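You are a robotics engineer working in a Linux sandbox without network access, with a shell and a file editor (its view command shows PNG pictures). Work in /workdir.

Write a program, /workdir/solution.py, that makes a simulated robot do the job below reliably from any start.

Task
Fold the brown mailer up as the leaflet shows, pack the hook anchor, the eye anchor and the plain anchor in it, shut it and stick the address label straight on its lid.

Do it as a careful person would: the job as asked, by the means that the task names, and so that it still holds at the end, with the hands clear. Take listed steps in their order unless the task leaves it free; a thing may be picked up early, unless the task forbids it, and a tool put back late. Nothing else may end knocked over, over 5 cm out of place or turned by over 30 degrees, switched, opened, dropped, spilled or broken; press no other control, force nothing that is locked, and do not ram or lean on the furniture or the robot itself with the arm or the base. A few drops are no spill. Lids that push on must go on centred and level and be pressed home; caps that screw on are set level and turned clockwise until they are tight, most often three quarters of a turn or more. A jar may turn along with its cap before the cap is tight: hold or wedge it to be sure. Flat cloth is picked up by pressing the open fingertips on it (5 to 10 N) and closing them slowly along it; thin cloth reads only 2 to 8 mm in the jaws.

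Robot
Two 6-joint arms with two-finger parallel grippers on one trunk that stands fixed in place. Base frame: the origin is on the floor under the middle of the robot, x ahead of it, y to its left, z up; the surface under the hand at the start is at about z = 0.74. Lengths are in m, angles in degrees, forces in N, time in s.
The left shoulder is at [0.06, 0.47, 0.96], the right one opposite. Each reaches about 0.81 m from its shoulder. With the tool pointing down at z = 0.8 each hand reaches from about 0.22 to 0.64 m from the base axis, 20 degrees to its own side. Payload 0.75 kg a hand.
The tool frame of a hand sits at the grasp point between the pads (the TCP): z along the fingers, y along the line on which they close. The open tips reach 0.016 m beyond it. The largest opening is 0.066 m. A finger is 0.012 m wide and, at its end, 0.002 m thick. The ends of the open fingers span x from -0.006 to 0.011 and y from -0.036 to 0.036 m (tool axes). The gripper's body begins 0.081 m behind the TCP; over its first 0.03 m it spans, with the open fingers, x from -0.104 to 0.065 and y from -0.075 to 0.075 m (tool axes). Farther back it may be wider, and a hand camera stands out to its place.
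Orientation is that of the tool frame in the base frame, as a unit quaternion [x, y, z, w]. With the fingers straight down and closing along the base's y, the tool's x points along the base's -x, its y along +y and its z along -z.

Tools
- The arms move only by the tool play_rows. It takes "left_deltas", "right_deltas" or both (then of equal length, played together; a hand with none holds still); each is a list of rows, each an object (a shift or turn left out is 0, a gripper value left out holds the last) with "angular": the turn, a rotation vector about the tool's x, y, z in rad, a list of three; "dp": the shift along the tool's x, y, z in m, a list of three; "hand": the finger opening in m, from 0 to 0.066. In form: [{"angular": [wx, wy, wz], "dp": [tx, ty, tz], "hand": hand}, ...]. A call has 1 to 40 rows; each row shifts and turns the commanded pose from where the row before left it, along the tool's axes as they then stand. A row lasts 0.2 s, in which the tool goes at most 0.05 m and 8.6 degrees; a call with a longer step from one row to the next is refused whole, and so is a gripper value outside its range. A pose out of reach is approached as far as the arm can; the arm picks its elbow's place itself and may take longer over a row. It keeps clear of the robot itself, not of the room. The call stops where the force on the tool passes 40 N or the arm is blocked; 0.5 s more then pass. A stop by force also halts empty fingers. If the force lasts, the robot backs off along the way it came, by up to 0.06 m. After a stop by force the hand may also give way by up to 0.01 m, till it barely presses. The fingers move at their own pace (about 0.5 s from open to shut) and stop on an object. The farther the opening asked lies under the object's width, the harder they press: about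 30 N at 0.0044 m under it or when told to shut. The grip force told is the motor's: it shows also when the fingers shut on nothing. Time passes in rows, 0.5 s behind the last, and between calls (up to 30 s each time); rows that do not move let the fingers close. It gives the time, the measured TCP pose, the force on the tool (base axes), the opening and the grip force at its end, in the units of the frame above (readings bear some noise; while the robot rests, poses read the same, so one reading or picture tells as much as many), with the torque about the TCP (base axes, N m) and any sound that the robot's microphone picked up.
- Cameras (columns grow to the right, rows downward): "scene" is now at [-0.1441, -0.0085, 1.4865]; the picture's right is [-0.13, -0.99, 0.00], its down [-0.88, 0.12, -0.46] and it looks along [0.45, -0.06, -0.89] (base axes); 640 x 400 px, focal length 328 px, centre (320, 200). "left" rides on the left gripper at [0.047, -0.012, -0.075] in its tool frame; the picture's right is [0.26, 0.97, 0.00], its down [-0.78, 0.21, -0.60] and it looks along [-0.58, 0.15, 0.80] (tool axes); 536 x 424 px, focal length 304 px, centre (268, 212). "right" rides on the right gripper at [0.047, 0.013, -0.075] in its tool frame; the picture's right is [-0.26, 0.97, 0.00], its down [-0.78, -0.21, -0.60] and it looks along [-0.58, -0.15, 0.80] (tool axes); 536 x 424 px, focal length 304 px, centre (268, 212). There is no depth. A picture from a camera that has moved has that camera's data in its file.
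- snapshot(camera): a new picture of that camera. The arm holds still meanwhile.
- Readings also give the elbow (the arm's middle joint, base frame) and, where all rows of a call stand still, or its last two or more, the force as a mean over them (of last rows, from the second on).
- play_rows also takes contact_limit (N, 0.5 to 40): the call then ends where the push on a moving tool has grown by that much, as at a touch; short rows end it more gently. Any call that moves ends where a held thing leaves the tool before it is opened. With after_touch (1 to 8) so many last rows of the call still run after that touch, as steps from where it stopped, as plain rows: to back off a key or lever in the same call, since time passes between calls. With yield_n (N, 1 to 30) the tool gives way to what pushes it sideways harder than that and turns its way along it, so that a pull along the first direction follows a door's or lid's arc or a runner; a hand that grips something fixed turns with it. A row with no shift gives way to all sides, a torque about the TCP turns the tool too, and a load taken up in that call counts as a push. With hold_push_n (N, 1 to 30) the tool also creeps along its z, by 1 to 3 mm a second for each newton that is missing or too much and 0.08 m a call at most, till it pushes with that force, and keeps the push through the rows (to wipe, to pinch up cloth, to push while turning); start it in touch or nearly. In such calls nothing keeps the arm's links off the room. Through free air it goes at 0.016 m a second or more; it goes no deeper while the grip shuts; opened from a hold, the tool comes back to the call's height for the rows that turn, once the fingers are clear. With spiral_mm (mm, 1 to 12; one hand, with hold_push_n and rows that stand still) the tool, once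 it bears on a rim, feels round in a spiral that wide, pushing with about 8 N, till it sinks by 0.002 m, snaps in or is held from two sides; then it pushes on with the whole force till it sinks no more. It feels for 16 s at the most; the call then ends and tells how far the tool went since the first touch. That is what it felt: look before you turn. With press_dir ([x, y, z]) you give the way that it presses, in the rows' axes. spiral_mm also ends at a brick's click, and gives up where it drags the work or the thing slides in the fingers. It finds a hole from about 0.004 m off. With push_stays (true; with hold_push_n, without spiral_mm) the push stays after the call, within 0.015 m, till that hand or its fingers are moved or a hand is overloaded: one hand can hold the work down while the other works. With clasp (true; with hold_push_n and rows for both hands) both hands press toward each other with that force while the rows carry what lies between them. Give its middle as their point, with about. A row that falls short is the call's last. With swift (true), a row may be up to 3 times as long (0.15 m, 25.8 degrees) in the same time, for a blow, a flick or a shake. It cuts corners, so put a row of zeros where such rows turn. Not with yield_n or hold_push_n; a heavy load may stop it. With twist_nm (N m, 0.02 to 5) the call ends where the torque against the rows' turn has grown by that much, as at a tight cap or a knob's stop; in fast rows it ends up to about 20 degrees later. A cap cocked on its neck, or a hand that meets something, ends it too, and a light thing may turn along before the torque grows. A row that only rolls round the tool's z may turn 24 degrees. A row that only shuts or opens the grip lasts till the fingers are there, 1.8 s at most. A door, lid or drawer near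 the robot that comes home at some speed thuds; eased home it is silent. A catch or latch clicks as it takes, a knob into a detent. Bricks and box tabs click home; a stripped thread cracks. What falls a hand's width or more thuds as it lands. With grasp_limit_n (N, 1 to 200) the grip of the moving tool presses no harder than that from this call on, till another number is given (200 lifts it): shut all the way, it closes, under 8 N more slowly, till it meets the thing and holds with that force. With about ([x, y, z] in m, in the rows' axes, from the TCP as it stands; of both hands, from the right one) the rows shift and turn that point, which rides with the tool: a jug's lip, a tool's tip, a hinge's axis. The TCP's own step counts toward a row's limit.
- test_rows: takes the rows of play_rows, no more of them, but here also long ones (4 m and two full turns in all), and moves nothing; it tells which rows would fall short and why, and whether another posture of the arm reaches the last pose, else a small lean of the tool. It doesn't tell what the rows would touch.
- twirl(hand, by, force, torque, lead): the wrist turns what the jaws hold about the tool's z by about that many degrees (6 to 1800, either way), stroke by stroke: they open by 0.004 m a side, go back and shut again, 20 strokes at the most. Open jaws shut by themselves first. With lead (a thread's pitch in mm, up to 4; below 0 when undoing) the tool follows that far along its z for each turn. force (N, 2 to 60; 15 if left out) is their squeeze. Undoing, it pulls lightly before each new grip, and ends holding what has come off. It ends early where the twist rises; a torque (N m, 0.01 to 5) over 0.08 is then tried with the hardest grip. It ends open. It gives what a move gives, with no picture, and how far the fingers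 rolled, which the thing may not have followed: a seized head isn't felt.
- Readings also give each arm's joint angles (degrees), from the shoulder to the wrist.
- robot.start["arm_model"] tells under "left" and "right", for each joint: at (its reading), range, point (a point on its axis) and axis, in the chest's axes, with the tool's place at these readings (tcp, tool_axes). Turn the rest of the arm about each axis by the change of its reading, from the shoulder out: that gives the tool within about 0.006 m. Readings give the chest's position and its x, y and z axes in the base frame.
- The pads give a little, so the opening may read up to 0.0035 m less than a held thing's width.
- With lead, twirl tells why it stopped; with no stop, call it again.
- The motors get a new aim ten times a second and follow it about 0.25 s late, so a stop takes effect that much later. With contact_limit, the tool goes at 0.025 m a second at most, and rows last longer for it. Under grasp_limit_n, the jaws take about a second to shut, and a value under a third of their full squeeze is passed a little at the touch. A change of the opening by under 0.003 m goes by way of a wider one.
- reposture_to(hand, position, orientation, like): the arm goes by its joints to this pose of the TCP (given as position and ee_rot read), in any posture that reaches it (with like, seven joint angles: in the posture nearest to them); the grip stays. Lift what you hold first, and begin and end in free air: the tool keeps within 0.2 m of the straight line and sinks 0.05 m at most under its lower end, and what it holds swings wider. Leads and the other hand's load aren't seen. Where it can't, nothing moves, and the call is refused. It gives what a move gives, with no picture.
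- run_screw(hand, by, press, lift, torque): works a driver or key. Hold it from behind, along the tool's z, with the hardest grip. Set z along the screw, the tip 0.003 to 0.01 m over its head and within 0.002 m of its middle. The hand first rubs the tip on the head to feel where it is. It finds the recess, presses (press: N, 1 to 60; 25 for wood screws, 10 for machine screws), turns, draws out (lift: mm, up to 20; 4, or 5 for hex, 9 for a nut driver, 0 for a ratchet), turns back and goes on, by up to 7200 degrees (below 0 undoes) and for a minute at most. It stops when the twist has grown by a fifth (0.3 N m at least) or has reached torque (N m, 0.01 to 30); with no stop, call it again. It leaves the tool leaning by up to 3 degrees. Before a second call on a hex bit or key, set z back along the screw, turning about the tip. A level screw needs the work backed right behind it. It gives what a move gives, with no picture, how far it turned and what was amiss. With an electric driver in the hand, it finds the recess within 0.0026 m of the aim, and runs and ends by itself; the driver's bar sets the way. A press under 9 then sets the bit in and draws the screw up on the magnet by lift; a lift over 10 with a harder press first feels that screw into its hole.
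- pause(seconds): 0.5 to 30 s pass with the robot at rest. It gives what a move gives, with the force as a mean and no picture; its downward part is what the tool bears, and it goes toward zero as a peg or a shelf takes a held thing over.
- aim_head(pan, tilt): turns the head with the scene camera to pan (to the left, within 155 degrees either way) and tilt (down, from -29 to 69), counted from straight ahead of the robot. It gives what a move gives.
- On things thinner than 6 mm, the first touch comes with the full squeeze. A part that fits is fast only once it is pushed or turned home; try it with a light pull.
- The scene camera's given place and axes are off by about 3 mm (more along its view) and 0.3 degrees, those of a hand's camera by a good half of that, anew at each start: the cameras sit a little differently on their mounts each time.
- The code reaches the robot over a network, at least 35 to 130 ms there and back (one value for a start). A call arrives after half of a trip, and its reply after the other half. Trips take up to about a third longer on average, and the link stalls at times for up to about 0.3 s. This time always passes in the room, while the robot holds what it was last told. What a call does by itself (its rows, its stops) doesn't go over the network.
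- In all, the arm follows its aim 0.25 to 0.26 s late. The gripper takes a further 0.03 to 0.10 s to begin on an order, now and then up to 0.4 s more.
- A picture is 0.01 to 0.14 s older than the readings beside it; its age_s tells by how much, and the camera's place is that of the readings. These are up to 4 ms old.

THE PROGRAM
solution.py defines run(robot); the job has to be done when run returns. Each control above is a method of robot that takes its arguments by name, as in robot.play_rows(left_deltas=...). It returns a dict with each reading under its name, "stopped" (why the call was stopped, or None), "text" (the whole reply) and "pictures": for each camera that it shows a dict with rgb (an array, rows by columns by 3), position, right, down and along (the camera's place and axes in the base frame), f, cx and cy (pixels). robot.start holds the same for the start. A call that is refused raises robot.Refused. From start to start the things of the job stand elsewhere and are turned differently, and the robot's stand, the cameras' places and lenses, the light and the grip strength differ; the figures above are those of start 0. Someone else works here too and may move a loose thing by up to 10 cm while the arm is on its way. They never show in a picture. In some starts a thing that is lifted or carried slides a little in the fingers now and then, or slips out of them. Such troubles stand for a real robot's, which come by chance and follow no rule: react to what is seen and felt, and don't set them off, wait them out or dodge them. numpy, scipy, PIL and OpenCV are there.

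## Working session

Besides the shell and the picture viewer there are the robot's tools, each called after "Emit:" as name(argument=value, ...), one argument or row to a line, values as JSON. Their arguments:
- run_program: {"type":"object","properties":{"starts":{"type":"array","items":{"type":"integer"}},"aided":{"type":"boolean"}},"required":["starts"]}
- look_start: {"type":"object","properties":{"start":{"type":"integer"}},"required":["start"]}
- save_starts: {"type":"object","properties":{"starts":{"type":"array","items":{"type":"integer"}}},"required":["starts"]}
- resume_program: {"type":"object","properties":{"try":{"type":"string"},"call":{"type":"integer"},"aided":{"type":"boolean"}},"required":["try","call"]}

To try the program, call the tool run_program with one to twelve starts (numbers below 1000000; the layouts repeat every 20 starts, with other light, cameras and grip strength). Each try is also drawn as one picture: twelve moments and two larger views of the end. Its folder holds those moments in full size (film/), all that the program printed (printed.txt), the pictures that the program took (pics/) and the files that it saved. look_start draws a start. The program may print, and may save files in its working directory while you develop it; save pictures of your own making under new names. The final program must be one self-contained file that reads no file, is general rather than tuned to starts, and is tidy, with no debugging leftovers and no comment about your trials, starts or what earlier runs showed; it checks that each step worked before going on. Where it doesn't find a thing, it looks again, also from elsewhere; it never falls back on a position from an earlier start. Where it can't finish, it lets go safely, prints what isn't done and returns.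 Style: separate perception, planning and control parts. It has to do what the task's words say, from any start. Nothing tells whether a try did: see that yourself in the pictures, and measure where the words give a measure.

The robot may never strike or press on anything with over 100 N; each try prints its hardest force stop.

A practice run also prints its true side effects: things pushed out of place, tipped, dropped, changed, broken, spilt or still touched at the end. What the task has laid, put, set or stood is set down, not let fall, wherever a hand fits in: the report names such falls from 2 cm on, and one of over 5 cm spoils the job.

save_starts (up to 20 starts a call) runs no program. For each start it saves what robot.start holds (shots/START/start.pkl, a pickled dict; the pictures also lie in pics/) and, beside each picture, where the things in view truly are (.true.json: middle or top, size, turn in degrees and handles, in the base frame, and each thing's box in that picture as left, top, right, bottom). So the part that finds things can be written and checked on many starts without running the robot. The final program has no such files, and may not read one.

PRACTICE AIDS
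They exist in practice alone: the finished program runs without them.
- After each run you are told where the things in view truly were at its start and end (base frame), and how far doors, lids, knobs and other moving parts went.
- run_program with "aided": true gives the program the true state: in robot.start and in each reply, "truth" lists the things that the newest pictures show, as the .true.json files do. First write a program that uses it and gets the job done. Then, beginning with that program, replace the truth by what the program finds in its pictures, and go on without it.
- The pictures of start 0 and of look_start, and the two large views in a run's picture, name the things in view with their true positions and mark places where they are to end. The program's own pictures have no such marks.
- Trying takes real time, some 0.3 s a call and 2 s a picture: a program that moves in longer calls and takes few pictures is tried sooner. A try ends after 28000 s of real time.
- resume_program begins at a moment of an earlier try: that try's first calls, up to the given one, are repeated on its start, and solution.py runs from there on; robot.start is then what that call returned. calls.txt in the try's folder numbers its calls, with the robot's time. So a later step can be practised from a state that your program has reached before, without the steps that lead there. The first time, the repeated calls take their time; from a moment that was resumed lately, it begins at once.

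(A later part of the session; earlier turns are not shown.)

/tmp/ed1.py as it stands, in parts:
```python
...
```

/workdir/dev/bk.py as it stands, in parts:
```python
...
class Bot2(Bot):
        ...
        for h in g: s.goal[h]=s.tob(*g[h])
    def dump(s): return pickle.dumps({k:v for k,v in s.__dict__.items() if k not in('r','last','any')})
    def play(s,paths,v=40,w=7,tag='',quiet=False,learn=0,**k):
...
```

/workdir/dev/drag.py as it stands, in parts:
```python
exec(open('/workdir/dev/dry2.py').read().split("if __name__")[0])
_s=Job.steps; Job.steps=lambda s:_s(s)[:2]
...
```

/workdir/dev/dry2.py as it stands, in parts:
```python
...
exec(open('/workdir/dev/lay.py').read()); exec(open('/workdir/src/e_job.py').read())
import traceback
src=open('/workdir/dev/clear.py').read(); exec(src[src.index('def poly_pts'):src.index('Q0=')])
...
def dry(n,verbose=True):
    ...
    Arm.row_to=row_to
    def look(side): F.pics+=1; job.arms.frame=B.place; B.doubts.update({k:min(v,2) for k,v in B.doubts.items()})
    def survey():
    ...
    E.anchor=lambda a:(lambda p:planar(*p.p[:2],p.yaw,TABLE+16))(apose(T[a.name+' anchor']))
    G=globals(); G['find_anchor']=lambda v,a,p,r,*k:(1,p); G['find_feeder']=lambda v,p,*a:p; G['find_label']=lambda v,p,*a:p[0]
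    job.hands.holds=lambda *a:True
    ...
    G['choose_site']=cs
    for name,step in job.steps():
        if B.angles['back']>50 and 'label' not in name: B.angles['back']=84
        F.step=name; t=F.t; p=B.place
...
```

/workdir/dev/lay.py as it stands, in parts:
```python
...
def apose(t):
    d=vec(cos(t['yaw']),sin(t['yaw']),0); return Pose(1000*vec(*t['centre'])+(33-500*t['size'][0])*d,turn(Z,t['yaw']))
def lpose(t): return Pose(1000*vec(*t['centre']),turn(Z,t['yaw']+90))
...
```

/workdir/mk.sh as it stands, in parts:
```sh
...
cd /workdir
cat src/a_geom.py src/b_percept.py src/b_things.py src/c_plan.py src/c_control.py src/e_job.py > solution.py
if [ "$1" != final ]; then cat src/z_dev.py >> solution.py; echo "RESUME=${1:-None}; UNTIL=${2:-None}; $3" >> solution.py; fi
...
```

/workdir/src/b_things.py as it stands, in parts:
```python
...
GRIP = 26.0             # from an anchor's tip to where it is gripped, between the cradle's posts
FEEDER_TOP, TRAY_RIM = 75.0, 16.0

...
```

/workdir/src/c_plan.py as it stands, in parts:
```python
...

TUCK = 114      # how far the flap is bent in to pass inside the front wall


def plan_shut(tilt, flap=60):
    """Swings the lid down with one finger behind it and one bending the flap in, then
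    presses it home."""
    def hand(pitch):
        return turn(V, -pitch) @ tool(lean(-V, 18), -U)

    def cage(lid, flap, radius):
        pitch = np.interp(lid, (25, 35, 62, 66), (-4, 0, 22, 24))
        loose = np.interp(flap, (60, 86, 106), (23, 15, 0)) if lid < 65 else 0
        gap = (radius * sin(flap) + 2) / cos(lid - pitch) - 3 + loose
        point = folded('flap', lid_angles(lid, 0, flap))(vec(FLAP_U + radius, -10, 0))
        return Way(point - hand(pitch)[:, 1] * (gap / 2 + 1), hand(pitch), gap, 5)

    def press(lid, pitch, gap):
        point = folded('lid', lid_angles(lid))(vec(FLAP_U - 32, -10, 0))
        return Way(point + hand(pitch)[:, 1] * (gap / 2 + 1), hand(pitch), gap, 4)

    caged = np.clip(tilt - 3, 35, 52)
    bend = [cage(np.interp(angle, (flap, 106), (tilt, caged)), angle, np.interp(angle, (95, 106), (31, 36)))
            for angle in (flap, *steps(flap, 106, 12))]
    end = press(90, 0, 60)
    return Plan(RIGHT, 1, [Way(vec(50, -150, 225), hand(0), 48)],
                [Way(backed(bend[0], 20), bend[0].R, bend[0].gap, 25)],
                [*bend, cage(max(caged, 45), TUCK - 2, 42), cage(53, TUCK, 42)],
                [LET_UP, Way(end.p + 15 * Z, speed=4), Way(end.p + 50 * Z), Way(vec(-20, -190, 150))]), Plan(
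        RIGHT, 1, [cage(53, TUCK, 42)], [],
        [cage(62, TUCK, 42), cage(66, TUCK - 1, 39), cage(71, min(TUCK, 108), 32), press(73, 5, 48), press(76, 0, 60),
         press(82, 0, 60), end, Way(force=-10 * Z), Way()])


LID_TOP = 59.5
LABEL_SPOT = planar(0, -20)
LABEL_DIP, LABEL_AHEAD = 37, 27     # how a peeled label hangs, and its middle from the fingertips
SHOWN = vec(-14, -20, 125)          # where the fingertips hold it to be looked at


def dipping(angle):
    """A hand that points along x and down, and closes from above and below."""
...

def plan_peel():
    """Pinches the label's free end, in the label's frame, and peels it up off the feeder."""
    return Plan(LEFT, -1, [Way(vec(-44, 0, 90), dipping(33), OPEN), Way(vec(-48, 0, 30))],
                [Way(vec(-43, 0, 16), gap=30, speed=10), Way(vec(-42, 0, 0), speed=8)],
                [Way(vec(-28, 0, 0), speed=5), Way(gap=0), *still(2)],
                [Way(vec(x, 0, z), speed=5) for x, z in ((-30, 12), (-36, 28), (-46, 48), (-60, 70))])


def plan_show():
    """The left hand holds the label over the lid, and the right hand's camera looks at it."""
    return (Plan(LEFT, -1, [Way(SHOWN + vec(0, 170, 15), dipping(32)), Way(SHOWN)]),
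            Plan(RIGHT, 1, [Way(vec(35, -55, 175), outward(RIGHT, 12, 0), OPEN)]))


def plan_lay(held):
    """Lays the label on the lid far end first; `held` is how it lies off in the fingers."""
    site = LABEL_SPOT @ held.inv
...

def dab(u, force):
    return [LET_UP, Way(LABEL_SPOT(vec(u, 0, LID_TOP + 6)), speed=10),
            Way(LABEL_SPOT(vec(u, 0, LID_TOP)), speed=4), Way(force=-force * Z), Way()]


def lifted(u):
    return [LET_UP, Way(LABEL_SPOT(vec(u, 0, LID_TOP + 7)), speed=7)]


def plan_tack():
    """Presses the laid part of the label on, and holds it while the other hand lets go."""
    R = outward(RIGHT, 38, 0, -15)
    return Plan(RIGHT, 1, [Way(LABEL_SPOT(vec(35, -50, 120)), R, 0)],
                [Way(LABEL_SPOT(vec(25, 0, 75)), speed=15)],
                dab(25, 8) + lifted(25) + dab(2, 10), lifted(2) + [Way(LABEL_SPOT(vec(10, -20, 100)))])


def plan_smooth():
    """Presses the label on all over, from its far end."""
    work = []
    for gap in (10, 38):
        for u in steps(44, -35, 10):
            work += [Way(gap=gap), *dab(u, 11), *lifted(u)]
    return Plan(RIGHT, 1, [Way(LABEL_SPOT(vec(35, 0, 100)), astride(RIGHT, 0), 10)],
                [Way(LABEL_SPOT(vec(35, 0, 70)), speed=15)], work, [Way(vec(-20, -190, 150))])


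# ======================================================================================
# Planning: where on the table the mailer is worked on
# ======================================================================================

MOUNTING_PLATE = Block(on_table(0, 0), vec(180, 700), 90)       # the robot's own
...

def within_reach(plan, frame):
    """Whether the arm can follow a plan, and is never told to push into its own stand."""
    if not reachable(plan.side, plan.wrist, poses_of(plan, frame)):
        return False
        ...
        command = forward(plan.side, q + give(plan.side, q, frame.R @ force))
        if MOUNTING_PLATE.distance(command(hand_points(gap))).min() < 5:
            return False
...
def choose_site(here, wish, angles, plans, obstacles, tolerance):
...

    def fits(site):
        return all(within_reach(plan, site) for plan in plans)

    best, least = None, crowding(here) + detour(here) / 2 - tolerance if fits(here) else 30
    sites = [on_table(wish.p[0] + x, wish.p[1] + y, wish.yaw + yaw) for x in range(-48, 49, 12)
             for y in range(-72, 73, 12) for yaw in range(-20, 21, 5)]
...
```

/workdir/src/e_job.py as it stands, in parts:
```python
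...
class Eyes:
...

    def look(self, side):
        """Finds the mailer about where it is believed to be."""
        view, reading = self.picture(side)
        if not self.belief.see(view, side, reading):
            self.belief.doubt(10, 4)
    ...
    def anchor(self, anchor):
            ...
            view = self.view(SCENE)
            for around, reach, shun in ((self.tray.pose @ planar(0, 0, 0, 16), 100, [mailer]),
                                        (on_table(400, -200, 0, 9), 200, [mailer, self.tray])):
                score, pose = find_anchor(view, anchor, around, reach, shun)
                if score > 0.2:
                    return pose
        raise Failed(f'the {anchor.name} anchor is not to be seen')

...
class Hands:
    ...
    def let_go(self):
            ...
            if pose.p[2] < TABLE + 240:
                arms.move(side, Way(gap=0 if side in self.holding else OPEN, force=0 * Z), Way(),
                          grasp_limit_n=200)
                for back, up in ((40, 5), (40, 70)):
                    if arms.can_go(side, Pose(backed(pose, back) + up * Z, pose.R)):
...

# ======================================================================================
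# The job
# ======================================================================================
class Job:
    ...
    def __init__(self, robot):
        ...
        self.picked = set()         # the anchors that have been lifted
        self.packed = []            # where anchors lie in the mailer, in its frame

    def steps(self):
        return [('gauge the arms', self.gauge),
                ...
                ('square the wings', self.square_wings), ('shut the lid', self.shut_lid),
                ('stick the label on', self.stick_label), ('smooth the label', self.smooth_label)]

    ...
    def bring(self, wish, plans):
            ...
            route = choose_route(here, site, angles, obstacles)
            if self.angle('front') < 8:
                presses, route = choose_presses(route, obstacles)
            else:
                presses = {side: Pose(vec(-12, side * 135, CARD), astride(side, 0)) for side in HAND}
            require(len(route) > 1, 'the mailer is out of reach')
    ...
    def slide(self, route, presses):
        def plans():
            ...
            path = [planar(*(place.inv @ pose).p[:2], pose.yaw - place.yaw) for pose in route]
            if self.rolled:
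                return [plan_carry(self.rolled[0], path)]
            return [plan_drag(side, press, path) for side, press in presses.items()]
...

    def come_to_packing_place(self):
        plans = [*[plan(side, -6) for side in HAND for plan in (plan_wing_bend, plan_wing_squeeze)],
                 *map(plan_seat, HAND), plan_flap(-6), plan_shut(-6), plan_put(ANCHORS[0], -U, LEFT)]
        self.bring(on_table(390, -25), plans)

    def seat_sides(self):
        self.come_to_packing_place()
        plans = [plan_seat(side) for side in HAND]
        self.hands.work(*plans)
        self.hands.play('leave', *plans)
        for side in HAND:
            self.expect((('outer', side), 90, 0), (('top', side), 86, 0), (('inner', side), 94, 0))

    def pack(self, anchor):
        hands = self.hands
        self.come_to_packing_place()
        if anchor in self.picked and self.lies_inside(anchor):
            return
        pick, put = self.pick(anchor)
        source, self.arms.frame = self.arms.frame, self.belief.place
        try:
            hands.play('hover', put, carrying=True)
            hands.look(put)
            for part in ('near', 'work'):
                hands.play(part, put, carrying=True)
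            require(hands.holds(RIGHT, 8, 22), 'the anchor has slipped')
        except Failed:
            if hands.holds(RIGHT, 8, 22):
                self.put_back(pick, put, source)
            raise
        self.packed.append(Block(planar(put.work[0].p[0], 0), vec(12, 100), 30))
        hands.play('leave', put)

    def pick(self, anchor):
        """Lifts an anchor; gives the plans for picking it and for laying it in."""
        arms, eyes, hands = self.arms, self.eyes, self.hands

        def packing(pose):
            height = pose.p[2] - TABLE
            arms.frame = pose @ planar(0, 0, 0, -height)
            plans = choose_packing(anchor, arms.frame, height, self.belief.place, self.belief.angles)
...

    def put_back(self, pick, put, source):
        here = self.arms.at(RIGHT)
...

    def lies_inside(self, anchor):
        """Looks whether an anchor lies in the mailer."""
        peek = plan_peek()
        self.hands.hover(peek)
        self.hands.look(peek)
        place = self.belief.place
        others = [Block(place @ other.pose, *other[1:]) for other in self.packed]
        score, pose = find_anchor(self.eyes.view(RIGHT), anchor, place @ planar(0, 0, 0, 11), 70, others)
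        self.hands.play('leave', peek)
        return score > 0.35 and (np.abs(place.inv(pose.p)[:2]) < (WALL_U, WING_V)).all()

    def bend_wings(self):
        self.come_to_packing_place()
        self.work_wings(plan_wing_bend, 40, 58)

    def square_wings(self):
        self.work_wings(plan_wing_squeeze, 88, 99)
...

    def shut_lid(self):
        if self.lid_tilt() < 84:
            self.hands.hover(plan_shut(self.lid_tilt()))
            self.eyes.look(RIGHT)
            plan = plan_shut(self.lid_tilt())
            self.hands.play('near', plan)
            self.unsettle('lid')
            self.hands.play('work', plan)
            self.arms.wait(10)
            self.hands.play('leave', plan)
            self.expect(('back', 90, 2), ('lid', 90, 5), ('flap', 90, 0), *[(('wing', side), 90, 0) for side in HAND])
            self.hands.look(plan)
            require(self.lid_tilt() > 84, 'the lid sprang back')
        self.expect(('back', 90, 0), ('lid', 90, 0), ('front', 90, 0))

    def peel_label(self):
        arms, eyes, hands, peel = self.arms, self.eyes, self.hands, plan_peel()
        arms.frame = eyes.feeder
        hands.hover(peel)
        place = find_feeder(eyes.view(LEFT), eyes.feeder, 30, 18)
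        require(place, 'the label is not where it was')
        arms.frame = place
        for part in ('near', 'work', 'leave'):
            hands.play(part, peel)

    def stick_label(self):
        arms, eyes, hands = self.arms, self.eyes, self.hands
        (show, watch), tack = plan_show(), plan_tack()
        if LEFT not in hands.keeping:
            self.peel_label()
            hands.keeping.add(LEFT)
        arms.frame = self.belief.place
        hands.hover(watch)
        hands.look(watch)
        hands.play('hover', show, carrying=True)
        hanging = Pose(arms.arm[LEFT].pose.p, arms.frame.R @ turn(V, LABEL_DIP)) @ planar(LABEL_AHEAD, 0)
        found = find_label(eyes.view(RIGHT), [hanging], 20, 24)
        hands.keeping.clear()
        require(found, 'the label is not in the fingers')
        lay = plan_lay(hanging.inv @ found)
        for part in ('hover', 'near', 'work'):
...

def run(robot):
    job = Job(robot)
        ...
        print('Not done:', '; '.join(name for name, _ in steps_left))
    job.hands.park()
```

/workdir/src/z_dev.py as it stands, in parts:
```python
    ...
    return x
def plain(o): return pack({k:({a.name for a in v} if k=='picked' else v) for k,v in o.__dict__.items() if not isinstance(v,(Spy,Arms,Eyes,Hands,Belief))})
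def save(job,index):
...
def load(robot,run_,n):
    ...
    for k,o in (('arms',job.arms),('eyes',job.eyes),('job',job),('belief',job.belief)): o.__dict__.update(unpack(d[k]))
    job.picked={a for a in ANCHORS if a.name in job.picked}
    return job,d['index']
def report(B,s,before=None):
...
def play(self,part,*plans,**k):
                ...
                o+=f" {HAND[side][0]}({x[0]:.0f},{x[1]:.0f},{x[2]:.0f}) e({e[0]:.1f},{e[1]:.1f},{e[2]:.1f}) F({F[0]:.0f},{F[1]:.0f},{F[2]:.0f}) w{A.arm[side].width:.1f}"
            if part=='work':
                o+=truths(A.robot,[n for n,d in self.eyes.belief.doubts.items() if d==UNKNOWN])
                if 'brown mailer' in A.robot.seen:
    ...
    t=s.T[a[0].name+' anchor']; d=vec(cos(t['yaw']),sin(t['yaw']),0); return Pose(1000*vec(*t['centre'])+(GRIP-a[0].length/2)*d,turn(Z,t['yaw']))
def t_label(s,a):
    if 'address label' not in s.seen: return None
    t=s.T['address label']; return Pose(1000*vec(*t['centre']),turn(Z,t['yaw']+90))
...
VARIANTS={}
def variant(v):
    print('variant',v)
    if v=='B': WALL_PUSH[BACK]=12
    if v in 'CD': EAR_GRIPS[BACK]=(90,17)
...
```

```bash
cd /workdir; cat > /tmp/e3.py <<'E'
exec(open('/tmp/ed1.py').read())
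between('c_plan',"TUCK = 114","LID_TOP = ",'''TUCK = 114      # how far the flap is bent in to pass inside the front wall


def over_lid(pitch):
    """A hand that closes along the lid, and leans toward the front by pitch."""
    return turn(V, -pitch) @ tool(lean(-V, 18), -U)


def cage(tilt, flap, radius):
    """One fingertip behind the lid, the other on the flap at a radius from its crease."""
    pitch = np.interp(tilt, (25, 35, 62, 66), (-4, 0, 22, 24))
    gap = (radius * sin(flap) + 2) / cos(tilt - pitch) + np.interp(flap, (60, 86, 106), (20, 12, -3))
    point = folded('flap', lid_angles(tilt, 0, flap))(vec(FLAP_U + radius, -10, 0))
    return Way(point - over_lid(pitch)[:, 1] * (gap / 2 + 1), over_lid(pitch), gap, 5)


def plan_lower(tilt, flap):
    """Swings the lid most of the way down, and bends the flap in meanwhile."""
    caged = np.clip(tilt - 3, 35, 52)
    start, *bend = [cage(np.interp(angle, (flap, 106), (tilt, caged)), angle,
                         np.interp(angle, (95, 106), (31, 36))) for angle in (flap, *steps(flap, 106, 12))]
    return Plan(RIGHT, 1, [Way(vec(50, -150, 225), over_lid(0), OPEN)],
                [start._replace(p=backed(start, 20), speed=25)],
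                [start, *bend, cage(max(caged, 45), TUCK - 2, 42), cage(53, TUCK, 42)])


def plan_shut():
    """Leads the flap of the lowered lid in behind the front wall, and presses the lid home."""
    def press(tilt, pitch, gap):
        point = folded('lid', lid_angles(tilt))(vec(FLAP_U - 32, -10, 0))
        return Way(point + over_lid(pitch)[:, 1] * (gap / 2 + 1), over_lid(pitch), gap, 4)

    end = press(90, 0, 60)
    return Plan(RIGHT, 1, [cage(53, TUCK, 42)], [],
                [cage(62, TUCK, 42), cage(66, TUCK - 1, 39), cage(71, 108, 32), press(73, 5, 48),
                 press(76, 0, 60), press(82, 0, 60), end, Way(force=-10 * Z), Way()],
                [LET_UP, Way(end.p + 15 * Z, speed=4), Way(end.p + 50 * Z), Way(vec(-20, -190, 150))])


''')
between('c_plan',"def plan_peel","def plan_show",'''def plan_peel():
    """Pinches the label's free end, in the label's frame, and peels it up off the feeder."""
    return Plan(LEFT, -1, [Way(vec(-44, 0, 90), dipping(33), OPEN), Way(vec(-48, 0, 30))],
                [Way(vec(-43, 0, 16), gap=30, speed=10), Way(vec(-42, 0, 0), speed=8)],
                [Way(vec(-29, 0, 0), speed=5), Way(gap=0), *still(2)],
                [Way(vec(x, 0, z), speed=5) for x, z in ((-30, 12), (-36, 28), (-46, 48), (-60, 70))])


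def plan_unpeel():
    """Lays the label back on its feeder."""
    peel = plan_peel()
    return Plan(LEFT, -1, [Way(peel.leave[-1].p + 15 * Z, dipping(33))], peel.leave[::-1], peel.work[:1],
                [Way(gap=30), Way(), Way(vec(-55, 0, 5), speed=5), Way(vec(-60, 0, 70))])


''')
between('c_plan',"def dab(","# ======================================================================================\n# Planning: where",'''def dab(u, force):
    return [LET_UP, Way(vec(u, 0, LID_TOP + 6), speed=10), Way(vec(u, 0, LID_TOP), speed=4),
            Way(force=-force * Z), Way()]


def lifted(u):
    return [LET_UP, Way(vec(u, 0, LID_TOP + 7), speed=7)]


def placed(ways, site):
    return [way if way.p is None else way._replace(p=site(way.p)) for way in ways]


def plan_tack():
    """Presses the laid part of the label on, and holds it while the other hand lets go."""
    parts = ([Way(vec(35, -50, 120), outward(RIGHT, 38, 0, -15), 0)], [Way(vec(25, 0, 75), speed=15)],
             dab(25, 8) + lifted(25) + dab(2, 10), lifted(2) + [Way(vec(10, -20, 100))])
    return Plan(RIGHT, 1, *[placed(ways, LABEL_SPOT) for ways in parts])


def plan_smooth(site):
    """Presses the label on all over, from its far end."""
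    work = []
    for gap in (10, 38):
        for u in steps(44, -35, 10):
            work += [Way(gap=gap), *dab(u, 11), *lifted(u)]
    parts = [Way(vec(35, 0, 100), astride(RIGHT, 0), 10)], [Way(vec(35, 0, 70), speed=15)], work
    return Plan(RIGHT, 1, *[placed(ways, site) for ways in parts], [Way(site(vec(-35, 0, 110)))])


''')
sub('c_plan','''def within_reach(plan, frame):
    """Whether the arm can follow a plan, and is never told to push into its own stand."""
    if not reachable(plan.side, plan.wrist, poses_of(plan, frame)):''','''def within_reach(plan, frame, slack=0):
    """Whether the arm can follow a plan, and is never told to push into its own stand."""
    if not reachable(plan.side, plan.wrist, poses_of(plan, frame), JOINT_MARGIN - slack):''')
sub('c_plan',".min() < 5:",".min() < 5 - 2 * slack:")
sub('c_plan','''    def fits(site):
        return all(within_reach(plan, site) for plan in plans)

    best, least = None, crowding(here) + detour(here) / 2 - tolerance if fits(here) else 30
''','''    def fits(site, slack=0):
        return all(within_reach(plan, site, slack) for plan in plans)

    best, least = None, 30
    if fits(here, min(tolerance / 3, 2.5)):
        least = crowding(here) + detour(here) / 2 - tolerance
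''')
# job
sub('e_job','''    def look(self, side):
        """Finds the mailer about where it is believed to be."""
        view, reading = self.picture(side)
''','''    def look(self, side, *guesses):
        """Finds the mailer about where it is believed to be, folded by the best of the guesses."""
        view, reading = self.picture(side)
        self.belief.weigh(view, side, reading, guesses)
''')
sub('e_job','''            for around, reach, shun in ((self.tray.pose @ planar(0, 0, 0, 16), 100, [mailer]),
                                        (on_table(400, -200, 0, 9), 200, [mailer, self.tray])):
                score, pose = find_anchor(view, anchor, around, reach, shun)
                if score > 0.2:
                    return pose
''','''            score, pose = find_anchor(view, anchor, self.tray.pose @ planar(0, 0, 0, TRAY_RIM), 100, [mailer])
            if score > 0.2:
                return pose @ anchor.cradled
            score, pose = find_anchor(view, anchor, on_table(400, -200, 0, 9), 200, [mailer, self.tray])
            if score > 0.2:
                return pose
''')
sub('e_job','''                arms.move(side, Way(gap=0 if side in self.holding else OPEN, force=0 * Z), Way(),
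                          grasp_limit_n=200)
''','''                gap = 0 if side in self.holding else min(arms.arm[side].width + 24, OPEN)
                arms.move(side, Way(gap=gap, force=0 * Z), Way(), grasp_limit_n=200)
''')
sub('e_job','''            if self.angle('front') < 8:
                presses, route = choose_presses(route, obstacles)
            else:
''','''            if self.is_shut:
                presses = {side: Pose(vec(0, side * 78, LID_TOP), astride(side, 25)) for side in HAND}
            elif self.angle('front') < 8:
                presses, route = choose_presses(route, obstacles)
            else:
''')
sub('e_job',"            if self.rolled:\n                return [plan_carry","            if self.rolled and not self.is_shut:\n                return [plan_carry")
sub('e_job',"        self.packed = []            # where anchors lie in the mailer, in its frame\n","        self.packed = []            # where anchors lie in the mailer, in its frame\n        self.is_shut = False\n")
between('e_job',"    def come_to_packing_place","    def put_back",'''    def come_to_packing_place(self):
        plans = [*plan_show(), plan_lay(WORLD), plan_tack(), plan_smooth(LABEL_SPOT)]
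        if not self.is_shut:
            plans += [*[plan(side, -6) for side in HAND for plan in (plan_wing_bend, plan_wing_squeeze)],
                      *map(plan_seat, HAND), plan_put(ANCHORS[0], -U, LEFT), plan_flap(-6),
                      plan_lower(-6, 60), plan_shut()]
        self.bring(on_table(390, -25), plans)

    def seat_sides(self):
        self.come_to_packing_place()
        plans = [plan_seat(side) for side in HAND]
        self.hands.work(*plans)
        require(all(self.arms.at(side).p[2] < LID_TOP + 8 for side in HAND), 'a side stands too high')
        self.hands.play('leave', *plans)
        for side in HAND:
            self.expect((('outer', side), 90, 0), (('top', side), 86, 0), (('inner', side), 94, 0))

    def pack(self, anchor):
        hands = self.hands
        self.come_to_packing_place()
        if anchor in self.picked and self.lies_inside(anchor):
            return
        hands.park()
        pick, put = self.pick(anchor)
        source, self.arms.frame = self.arms.frame, self.belief.place
        try:
            hands.play('hover', put, carrying=True)
            hands.look(put)
            for part in ('near', 'work'):
                hands.play(part, put, carrying=True)
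            require(hands.holds(RIGHT, *ANCHOR_WIDTH), 'the anchor has slipped')
        except Failed:
            if hands.holds(RIGHT, *ANCHOR_WIDTH):
                self.put_back(pick, put, source)
            raise
        hands.play('leave', put)
        require(self.lies_inside(anchor), 'the anchor is not in the mailer')

    def pick(self, anchor):
        """Lifts an anchor; gives the plans for picking it and for laying it in."""
        arms, eyes, hands = self.arms, self.eyes, self.hands

        def packing(pose):
            arms.frame = on_table(*pose.p[:2], pose.yaw)
            plans = choose_packing(anchor, arms.frame, pose.p[2] - TABLE, self.belief.place, self.belief.angles)
            require(plans, 'the anchor is out of reach')
            return plans

        pose = eyes.anchor(anchor)
        hands.hover(packing(pose)[0])
        score, pose = find_anchor(eyes.view(RIGHT), anchor, pose, 45)
        require(score > 0.45, 'the anchor is not where it was')
        pick, put = packing(pose)
        hands.hover(pick)
        hands.play('near', pick)
        height = pose.p[2] - TABLE
        for along in (0, -6, 6, 0):
            pick = plan_pick(pick.hover[0].R, height, along)
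            hands.play('work', pick)
            if hands.holds(RIGHT, *ANCHOR_WIDTH):
                self.picked.add(anchor)
                hands.play('leave', pick, carrying=True)
                return pick, put
            if hands.holds(RIGHT, -1, ANCHOR_WIDTH[0]):
                height = min(height, 12.5)
        raise Failed('the anchor is not in the fingers')

''')
between('e_job',"    def lies_inside","    def bend_wings",'''    def lies_inside(self, anchor):
        """Looks whether an anchor lies in the mailer, and notes where."""
        peek = plan_peek()
        self.hands.hover(peek)
        self.hands.look(peek)
        place = self.belief.place
        others = [Block(place @ other.pose, *other[1:]) for other in self.packed]
        score, pose = find_anchor(self.eyes.view(RIGHT), anchor, place @ planar(0, 0, 0, 11), 70, others)
        self.hands.play('leave', peek)
        inside = score > 0.35 and (np.abs(place.inv(pose.p)[:2]) < (WALL_U, WING_V)).all()
        if inside:
            middle = pose @ planar(anchor.length / 2 - GRIP, 0)
            self.packed.append(Block(place.inv @ middle, vec(anchor.length / 2, 6), 30))
        return inside

''')
between('e_job',"    def shut_lid","def run(robot)",'''    def shut_lid(self):
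        hands, shut = self.hands, plan_shut()

        def lowering():
            return plan_lower(self.lid_tilt(), self.angle('flap'))

        if self.lid_tilt() < 84:
            hands.hover(lowering())
            self.eyes.look(RIGHT)
            lower = lowering()
            hands.play('near', lower)
            self.unsettle('lid')
            hands.play('work', lower, learn=True)
            hands.play('hover', shut)
            hands.play('work', shut)
            self.arms.wait(10)
            hands.play('leave', shut)
            self.expect(('back', 90, 2))
            self.eyes.look(RIGHT, [('lid', 90, 5), ('flap', 90, 0)], [('lid', 53, 8), ('flap', 52, 8)])
            require(self.lid_tilt() > 84, 'the lid sprang back')
        self.expect(*[(name, 90, 0) for name in ('front', 'back', 'lid', 'flap', ('wing', LEFT), ('wing', RIGHT))])
        self.is_shut = True

    def peel_label(self):
        arms, eyes, hands, peel = self.arms, self.eyes, self.hands, plan_peel()
        arms.frame = eyes.feeder
        hands.hover(peel)
        place = find_label(eyes.view(LEFT), [eyes.feeder], 30, 18)
        require(place, 'the label is not where it was')
        arms.frame = eyes.feeder = place
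        hands.play('near', peel)
        hands.play('work', peel)
        hands.keeping.add(LEFT)
        hands.play('leave', peel)

    def label_in_hand(self):
        """How the label lies off in the left hand's fingers, seen by the right hand's camera."""
        arms, (show, watch) = self.arms, plan_show()
        arms.frame = self.belief.place
        self.hands.hover(watch)
        self.hands.look(watch)
        self.hands.play('hover', show)
        planes = [Pose(arms.arm[LEFT].pose.p, arms.frame.R @ turn(V, LABEL_DIP + dip)) @ planar(LABEL_AHEAD, 0)
                  for dip in (0, -12, 12)]
        view = self.eyes.view(RIGHT)
        for plane in planes:
            place = find_label(view, [plane], 20, 24)
            if place:
                return plane.inv @ place
        self.hands.keeping.clear()
        raise Failed('the label is not in the fingers')

    def label_on_lid(self):
        """The label's pose on the lid, in the mailer's frame; None if it is not there."""
        watch = plan_show()[1]
        self.hands.hover(watch)
        self.hands.look(watch)
        lid = self.belief.place @ planar(0, 0, 0, LID_TOP + 1)
        place = find_label(self.eyes.view(RIGHT), [lid], 60, 24)
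        return place and lid.inv @ place

    def stick_label(self):
        hands, tack = self.hands, plan_tack()
        if LEFT not in hands.keeping:
            if self.is_laid and self.label_on_lid():
                return
            self.come_to_packing_place()
            self.peel_label()
        lay = plan_lay(self.label_in_hand())
        for part in ('hover', 'near'):
            hands.play(part, lay)
        hands.keeping.clear()
        self.is_laid = True
        hands.play('work', lay)
        hands.hover(tack)
        hands.play('near', tack)
        hands.play('work', tack)
        hands.play('leave', lay)
        hands.play('leave', tack)
        require(self.label_on_lid(), 'the label is not on the lid')

    def smooth_label(self):
        site = self.label_on_lid()
        require(site, 'the label is not on the lid')
        for part in ('hover', 'near', 'work', 'leave'):
            self.hands.play(part, plan_smooth(site))

    def check_label(self):
        site = self.label_on_lid()
        require(site, 'the label is not on the lid')
        require(abs(site.yaw) < 5, f'the label lies askew by {abs(site.yaw):.0f} degrees')

    def withdraw(self):
        """Leaves both hands empty and clear of the work."""
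        try:
            if self.hands.keeping:
                self.arms.frame = self.eyes.feeder
                for part in ('hover', 'near', 'work', 'leave'):
                    self.hands.play(part, plan_unpeel())
                self.hands.keeping.clear()
            self.hands.park()
        except (Failed, self.arms.robot.Refused) as trouble:
            print(f'Trying to withdraw: {trouble}.')


''')
sub('e_job',"        self.is_shut = False\n","        self.is_shut = False\n        self.is_laid = False        # whether the label has touched the lid\n")
sub('e_job',"('stick the label on', self.stick_label), ('smooth the label', self.smooth_label)]","('stick the label on', self.stick_label), ('smooth the label', self.smooth_label),\n                ('have the label straight', self.check_label)]")
sub('e_job',"    job.hands.park()\n","    job.withdraw()\n")
sub('b_things',"FEEDER_TOP, TRAY_RIM","ANCHOR_WIDTH = 8, 17     # what the jaws read on an anchor; on a post they read more\nFEEDER_TOP, TRAY_RIM")
E
python3 /tmp/e3.py; sed -i 's/(33-500\*/(GRIP-500*/' dev/lay.py; ./mk.sh None None; tail -12 src/e_job.py; cat dev/pv.py | head -30
```

```text
2623 solution.py
        except (Failed, self.arms.robot.Refused) as trouble:
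            print(f'Trying to withdraw: {trouble}.')


def run(robot):
    job = Job(robot)
    steps_left = job.steps()
    while steps_left and job.attempt(*steps_left[0]):
        steps_left.pop(0)
    if steps_left:
        print('Not done:', '; '.join(name for name, _ in steps_left))
    job.withdraw()
import sys,pickle,time,glob,json
from PIL import Image
for f in ('a_geom','b_percept','b_things','c_plan','c_control'): exec(open(f'/workdir/src/{f}.py').read())
np.set_printoptions(precision=1,suppress=True,linewidth=200)
DQ18={LEFT:vec(-0.06,-0.24,0.36,1.01,-0.74,3.28),RIGHT:vec(0.38,0.39,-0.31,-1.88,0.39,1.56)}
def draw(view,seen,angles,sc=1,panels=NAMES):
    im=cv2.resize(view.rgb.astype(np.uint8),None,fx=sc,fy=sc,interpolation=cv2.INTER_CUBIC)
    P=Probes(view,seen,angles,4,panels)
    if P.count:
        s=P.scores(np.zeros(P.count))
        for o,k in zip(P.origin,s):
            if np.isfinite(k): cv2.circle(im,tuple(np.round((o+.5)*sc-.5).astype(int)),1,(0,255,0) if k>.3 else (255,0,0),-1)
    return im
def grid(ims,cols,out='/workdir/v/a.png'):
    h=max(i.shape[0] for i in ims);w=max(i.shape[1] for i in ims)
    ims=[np.pad(i,((0,h-i.shape[0]),(0,w-i.shape[1]),(0,0))) for i in ims]
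    while len(ims)%cols: ims.append(ims[0]*0)
    Image.fromarray(np.vstack([np.hstack(ims[i:i+cols]) for i in range(0,len(ims),cols)])).save(out)
def tbox(truth):
    for t in truth:
        if t['name']=='brown mailer': return on_table(1000*t['centre'][0],1000*t['centre'][1],t['yaw']+90)
SH={'front wall':'front','back wall':'back','lid':'lid','tuck flap':'flap','left front ear':('ear',-1,1),'right front ear':('ear',-1,-1),'left back ear':('ear',1,1),'right back ear':('ear',1,-1),'left outer wall':('outer',1),'right outer wall':('outer',-1),'left wall top':('top',1),'right wall top':('top',-1),'left inner wall':('inner',1),'right inner wall':('inner',-1),'left lid wing':('wing',1),'right lid wing':('wing',-1)}
def unpack(x):
    if isinstance(x,tuple) and len(x)==3 and isinstance(x[0],str) and x[0]=='POSE': return Pose(x[1],x[2])
    if isinstance(x,dict): return {k:unpack(v) for k,v in x.items()}
    return x
def shot(name):
    r,n=name.split('/'); d=pickle.load(open(glob.glob(f'/workdir/runs/{r}_*/{n}.pkl')[0],'rb'))
    v=View(d['pic']); B=Belief(); o=unpack(d['bel']); n_=len(o['x']); B.x[:n_]=o['x']; B.P[:n_,:n_]=o['P']; B.mount=o['mount']; T=d['T']
    B.angles={v_:T['brown mailer '+k]['now'] for k,v_ in SH.items() if 'brown mailer '+k in T}
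```

```bash
cd /workdir; python3 - <<'E'
p='dev/dry2.py'; s=open(p).read()
s=s.replace("def look(side): F.pics+=1;","def look(side,*g): [B.expect(*c) for c in (g[0] if g else ())]; F.pics+=1;")
s=s.replace("G['find_label']=lambda v,p,*a:p[0]","G['find_label']=lambda v,p,*a:p[0]@(LABEL_SPOT if a[0]==60 else WORLD)")
s=s.replace("    for name,step in job.steps():\n","""    first=int(os.environ.get('FIRST',0))
    if first:
        B.put(on_table(352,-95,-5),0,0); job.rolled=[RIGHT,LEFT]
        for k in NAMES: B.angles[k]={'front':86,'back':84,'base':0,'lid':0,'flap':0}[k] if isinstance(k,str) else {'ear':90,'wing':0,'outer':90,'top':82,'inner':98}[k[0]]
    for name,step in job.steps()[first:]:
""").replace("import traceback","import traceback,os")
open(p,'w').write(s)
E
(FIRST=7 OMP_NUM_THREADS=1 timeout 550 python3 dev/dry2.py 2 1 6 10 5 > /tmp/d1.txt 2>&1 &  FIRST=7 OMP_NUM_THREADS=1 timeout 550 python3 dev/dry2.py 2 11 12 16 17 > /tmp/d2.txt 2>&1; wait); cut -c1-200 /tmp/d1.txt | head -70; grep -v '^   ' /tmp/d2.txt
```

```text
Traceback (most recent call last):
  File "/workdir/dev/dry2.py", line 92, in <module>
    F=dry(n)
  File "/workdir/dev/dry2.py", line 83, in dry
    try: job.hands.park(); survey(); step()
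                                     ~~~~^^
  File "<string>", line 448, in pack
TypeError: unhashable type: 'numpy.ndarray'
Traceback (most recent call last):
  File "/workdir/dev/dry2.py", line 92, in <module>
  File "/workdir/dev/dry2.py", line 83, in dry
  File "<string>", line 448, in pack
TypeError: unhashable type: 'numpy.ndarray'
```

```bash
cd /workdir; cat > /tmp/e4.py <<'E'
exec(open('/tmp/ed1.py').read())
sub('e_job',"if anchor in self.picked and","if anchor.name in self.picked and")
sub('e_job',"self.picked.add(anchor)","self.picked.add(anchor.name)")
sub('z_dev',"{k:({a.name for a in v} if k=='picked' else v) for k,v","{k:v for k,v")
sub('z_dev',"    job.picked={a for a in ANCHORS if a.name in job.picked}\n","")
between('z_dev',"def variant(v):","def peek",'''def variant(v):
    global TUCK
    print('variant',v); LAST['variant']=v
    TUCK={'B':120,'C':126,'D':88}.get(v,114)
_shut=Job.shut_lid
def shut_lid(self):
    global TUCK
    try: _shut(self)
    finally:
        if TUCK<100: TUCK=114
Job.shut_lid=shut_lid
_stick=Job.stick_label
def stick_label(self):
    if LAST.get('variant')=='E' and not LAST.get('dragged'):
        LAST['dragged']=1; self.bring(on_table(340,70,25),[])
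    _stick(self)
Job.stick_label=stick_label
_inside=Job.lies_inside
def lies_inside(self,anchor):
    r=_inside(self,anchor); s=self.arms.robot; t=s.T.get(anchor.name+' anchor')
    if t and 'brown mailer' in s.T:
        p=s.box().inv(1000*vec(*t['centre'])); true=(np.abs(p[:2])<(60,90)).all(); print('   inside',r,true,p.round(),round(wrap(t['yaw']-s.box().yaw)))
        if true and not r: print('   FALSE NEGATIVE'); return True
    return r
Job.lies_inside=lies_inside
_onlid=Job.label_on_lid
def label_on_lid(self):
    r=_onlid(self); s=self.arms.robot
    if 'address label' in s.T: e=s.box().inv@t_label(s,None,True); print('   on lid',r and (r.p.round(),round(r.yaw,1)),'true',e.p.round(),round(e.yaw,1),s.T['address label'])
    return r
Job.label_on_lid=label_on_lid
''')
sub('z_dev',"def t_label(s,a):\n    if 'address label' not in s.seen: return None","def t_label(s,a,old=False):\n    if 'address label' not in s.seen and not old: return None")
between('z_dev',"_wait=Arms.wait","_lock=Job","")
sub('z_dev',"    peek(self.arms.robot,'before roll'); _lock","    _lock")
sub('z_dev',"            if part=='work':\n                o+=truths(A.robot,[n for n,d in self.eyes.belief.doubts.items() if d==UNKNOWN])","            if 'shut_lid' in o and part=='hover': o+=truths(A.robot,['lid','flap','front','back']); print(o)\n            if part=='work':\n                o+=truths(A.robot,[n for n,d in self.eyes.belief.doubts.items() if d==UNKNOWN]+['flap','front']*('shut_lid' in o))")
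sub('z_dev',"    try: job.hands.park()\n    except Exception as e: print(e)\n","    job.withdraw()\n")
E
python3 /tmp/e4.py; (FIRST=7 OMP_NUM_THREADS=1 timeout 550 python3 dev/dry2.py 2 1 6 10 5 > /tmp/d1.txt 2>&1 &  FIRST=7 OMP_NUM_THREADS=1 timeout 550 python3 dev/dry2.py 2 11 12 16 17 > /tmp/d2.txt 2>&1; wait); cut -c1-200 /tmp/d1.txt | head -70; grep -v '^   ' /tmp/d2.txt
```

```text
1 time 381 calls 115 pics 37 repostures 7 seat the sid(390,-25,-0)
    card base finger -1 pack the hook anchor|pack:463|leave|right [29. 24.  8.] 
    card base finger 2 pack the plain anchor|pack:463|leave|right [ 8. 39.  8.] 
    card flap rail -2 shut the lid|shut_lid:569|hover|right [-17. -10.  91.] 
6 time 381 calls 115 pics 37 repostures 7 seat the sid(390,-25,-0)
    card base finger -1 pack the hook anchor|pack:463|leave|right [29. 24.  8.] 
    card base finger 2 pack the plain anchor|pack:463|leave|right [ 8. 39.  8.] 
    card flap rail -2 shut the lid|shut_lid:569|hover|right [-17. -10.  91.] 
10 time 382 calls 115 pics 37 repostures 7 seat the sid(390,-25,-0)
    card base finger -1 pack the hook anchor|pack:463|leave|right [29. 24.  8.] 
    card base finger 2 pack the plain anchor|pack:463|leave|right [ 8. 39.  8.] 
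    card flap rail -2 shut the lid|shut_lid:569|hover|right [-17. -10.  91.] 
5 time 385 calls 113 pics 37 repostures 6 seat the sid(390,-25,-0)
    card base finger -1 pack the hook anchor|pack:463|leave|right [29. 24.  8.] 
    card base finger 2 pack the plain anchor|pack:463|leave|right [ 8. 39.  8.] 
    card flap rail -2 shut the lid|shut_lid:569|hover|right [-17. -10.  91.] 
11 time 382 calls 115 pics 37 repostures 7 seat the sid(390,-25,-0)
12 time 382 calls 115 pics 37 repostures 7 seat the sid(390,-25,-0)
16 time 377 calls 111 pics 37 repostures 5 seat the sid(390,-25,-0)
17 time 383 calls 115 pics 37 repostures 7 seat the sid(390,-25,-0)
```

```bash
cd /workdir; ./mk.sh None None "Job.TRIES=3; VARIANTS={6:'B',15:'B',11:'C',5:'C',12:'D',0:'D',14:'E',19:'E'}"; python3 -m pyflakes solution.py 2>/dev/null | head
```

```text
2641 solution.py
```

Emit:
run_program(
  starts=[101,106,110,111,112,114,115,117,120,125,136,139],
  aided=true,
)

```text
start 101: the program ran to its end; ended at 1238 s after 417 calls; force stops 0; side effects: none; picture: runs/064_start101/film.png
truly, at the start (base frame, m): brown mailer middle [0.25, -0.057, 0.741], turned -83.0 degrees; hook anchor middle [0.346, -0.369, 0.755], turned -90.0 degrees; brown mailer inside top [0.254, -0.057, 0.743], turned -83.0 degrees; eye anchor middle [0.411, -0.369, 0.755], turned -90.0 degrees; plain anchor middle [0.477, -0.35, 0.756], turned -90.0 degrees; address label middle [0.419, 0.263, 0.815], turned -95.0 degrees; brown mailer left back ear middle [0.319, 0.072, 0.741], turned to 0.0 degrees (shut 90.0, open 0.0); brown mailer left outer wall middle [0.235, 0.069, 0.741], turned to -0.0 degrees (shut 90.0, open 0.0); brown mailer right inner wall middle [0.273, -0.248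, 0.741], turned to 0.0 degrees (shut 90.0, open 0.0); orange sample tray middle [0.41, -0.365, 0.748], turned -90.0 degrees; brown mailer left wall top middle [0.231, 0.101, 0.741], turned to 0.0 degrees (shut 90.0, open 0.0); brown mailer back wall middle [0.335, -0.047, 0.741], turned to -0.0 degrees (shut 90.0, open 0.0); brown mailer right wall top middle [0.269, -0.216, 0.741], turned to 0.0 degrees (shut 90.0, open 0.0); brown mailer left inner wall middle [0.227, 0.133, 0.741], turned to 0.0 degrees (shut 90.0, open 0.0); brown mailer left lid wing middle [0.406, 0.07, 0.741], turned to 0.0 degrees (shut 90.0, open 0.0); brown mailer right back ear middle [0.348, -0.166, 0.741], turned to 0.0 degrees (shut 90.0, open 0.0)
truly, at the end (base frame, m): address label middle [0.396, -0.052, 0.799], turned -93.0 degrees; orange sample tray middle [0.409, -0.365, 0.748], turned -91.0 degrees; teal t-shirt middle [0.527, 0.469, 0.777]; label feeder middle [0.462, 0.259, 0.777], turned -95.0 degrees; blue shorts middle [0.532, -0.559, 0.772]; brown mailer right wall top middle [0.398, -0.122, 0.8], turned to 84.3 degrees (shut 90.0, open 0.0); brown mailer right inner wall middle [0.398, -0.118, 0.772], turned to 95.0 degrees (shut 90.0, open 0.0); brown mailer left wall top middle [0.407, 0.068, 0.8], turned to 89.0 degrees (shut 90.0, open 0.0)
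truly, parts that move: brown mailer left back ear turns from 90 (shut) to 0 (open) degrees: 0 at the start, -10.2 to 153.6 on the way, 89.4 at the end; brown mailer left outer wall turns from 90 (shut) to 0 (open) degrees: -0 at the start, -0.7 to 90.4 on the way, 89.5 at the end; brown mailer right inner wall turns from 90 (shut) to 0 (open) degrees: 0 at the start, 0 to 109.9 on the way, 95 at the end; brown mailer left wall top turns from 90 (shut) to 0 (open) degrees: 0 at the start, -0.2 to 89.3 on the way, 89 at the end; brown mailer back wall turns from 90 (shut) to 0 (open) degrees: -0 at the start, -0 to 91.3 on the way, 91.3 at the end; brown mailer right wall top turns from 90 (shut) to 0 (open) degrees: 0 at the start, 0 to 84.4 on the way, 84.3 at the end; brown mailer left inner wall turns from 90 (shut) to 0 (open) degrees: 0 at the start, 0 to 109.5 on the way, 90.3 at the end; brown mailer left lid wing turns from 90 (shut) to 0 (open) degrees: 0 at the start, -0.1 to 172 on the way, 98.5 at the end
0 [390. -53. 800.] err(-5.6,-1.5,1.0,2.1)
   on lid (array([ -1., -25.,   0.]), np.float64(1.5)) true [ -7. -25.  59.] -0.0 {'name': 'address label', 'centre': [0.396, -0.052, 0.799], 'size': [0.055, 0.08, 0.0], 'yaw': -93.0, 'tilt': 2, 'foot_top_z': [0.797, 0.801]}



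                                                                                                                                                                                                                                                                                                                                                                                                                                                                                                                                                                                                                                                                                                                                                                                                                                                                                                                                                                                                                                                                                                                                                                                                                                                                                                                                                                                                                                                                                                                                                                                                                                                                                                                                                                                                                                                                                                                                                                                                                                                                                                                                                                                                                                                                                        
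END 417 step 18/18 t=1238 []

start 106: the program ran to its end; ended at 1203 s after 424 calls; force stops 0; side effects: none; picture: runs/064_start106/film.png
truly, at the start (base frame, m): brown mailer middle [0.348, 0.049, 0.741], turned -81.0 degrees; hook anchor middle [0.396, -0.319, 0.755], turned -90.0 degrees; brown mailer inside top [0.352, 0.05, 0.743], turned -81.0 degrees; eye anchor middle [0.461, -0.319, 0.755], turned -90.0 degrees; plain anchor middle [0.527, -0.3, 0.756], turned -90.0 degrees; address label middle [0.434, 0.255, 0.815], turned -65.0 degrees; orange sample tray middle [0.46, -0.315, 0.748], turned -90.0 degrees; brown mailer right inner wall middle [0.377, -0.14, 0.741], turned to 0.0 degrees (shut 90.0, open 0.0); brown mailer right wall top middle [0.373, -0.109, 0.741], turned to 0.0 degrees (shut 90.0, open 0.0); brown mailer right outer wall middle [0.368, -0.077, 0.741], turned to -0.0 degrees (shut 90.0, open 0.0); brown mailer right back ear middle [0.45, -0.056, 0.741], turned to 0.0 degrees (shut 90.0, open 0.0); brown mailer back wall middle [0.433, 0.062, 0.741], turned to -0.0 degrees (shut 90.0, open 0.0); brown mailer front wall middle [0.264, 0.036, 0.741], turned to 0.0 degrees (shut 90.0, open 0.0); brown mailer left outer wall middle [0.329, 0.175, 0.741], turned to -0.0 degrees (shut 90.0, open 0.0); brown mailer right front ear middle [0.283, -0.082, 0.741], turned to -0.0 degrees (shut 90.0, open 0.0); brown mailer left back ear middle [0.413, 0.18, 0.741], turned to 0.0 degrees (shut 90.0, open 0.0)
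truly, at the end (base frame, m): address label middle [0.4, -0.046, 0.799], turned -95.0 degrees; label feeder middle [0.473, 0.273, 0.777], turned -65.0 degrees; orange sample tray middle [0.456, -0.316, 0.748], turned -90.0 degrees; teal t-shirt middle [0.577, 0.519, 0.777]; blue shorts middle [0.582, -0.509, 0.772]; brown mailer right wall top middle [0.4, -0.119, 0.8], turned to 87.9 degrees (shut 90.0, open 0.0); brown mailer left wall top middle [0.413, 0.071, 0.8], turned to 81.4 degrees (shut 90.0, open 0.0); brown mailer left inner wall middle [0.413, 0.067, 0.772], turned to 97.8 degrees (shut 90.0, open 0.0)
truly, parts that move: brown mailer right inner wall turns from 90 (shut) to 0 (open) degrees: 0 at the start, 0 to 109.6 on the way, 91.3 at the end; brown mailer right wall top turns from 90 (shut) to 0 (open) degrees: 0 at the start, 0 to 88.3 on the way, 87.9 at the end; brown mailer right outer wall turns from 90 (shut) to 0 (open) degrees: -0 at the start, -0.2 to 90.4 on the way, 89.5 at the end; brown mailer right back ear turns from 90 (shut) to 0 (open) degrees: 0 at the start, -26.4 to 153.2 on the way, 89.5 at the end; brown mailer back wall turns from 90 (shut) to 0 (open) degrees: -0 at the start, -0.1 to 91.3 on the way, 91.3 at the end; brown mailer front wall turns from 90 (shut) to 0 (open) degrees: 0 at the start, 0 to 147 on the way, 85.8 at the end; brown mailer left outer wall turns from 90 (shut) to 0 (open) degrees: -0 at the start, -3.1 to 90.4 on the way, 89.6 at the end; brown mailer right front ear turns from 90 (shut) to 0 (open) degrees: -0 at the start, -26 to 150.8 on the way, 89.6 at the end
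.00 [394. -48. 801.] err(-5.5,-2.2,2.2,0.9)
   on lid (array([ -2., -22.,   0.]), np.float64(0.0)) true [ -5. -22.  59.] -1.0 {'name': 'address label', 'centre': [0.4, -0.046, 0.799], 'size': [0.055, 0.08, 0.0], 'yaw': -95.0, 'tilt': 2, 'foot_top_z': [0.797, 0.801]}



                                                                                                                                                                                                                                                                                                                                                                                                                                                                                                                                                                                                                                                                                                                                                                                                                                                                                                                                                                                                                                                                                                                                                                                                                                                                                                                                                                                                                                                                                                                                                                                                                                                                                                                                                                                                                                                                                                                                                                                                                                                                                                                                                                                                                  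                                                                      
END 424 step 18/18 t=1203 []

start 110: the program ran to its end; ended at 1266 s after 442 calls; force stops 0; side effects: none; picture: runs/064_start110/film.png
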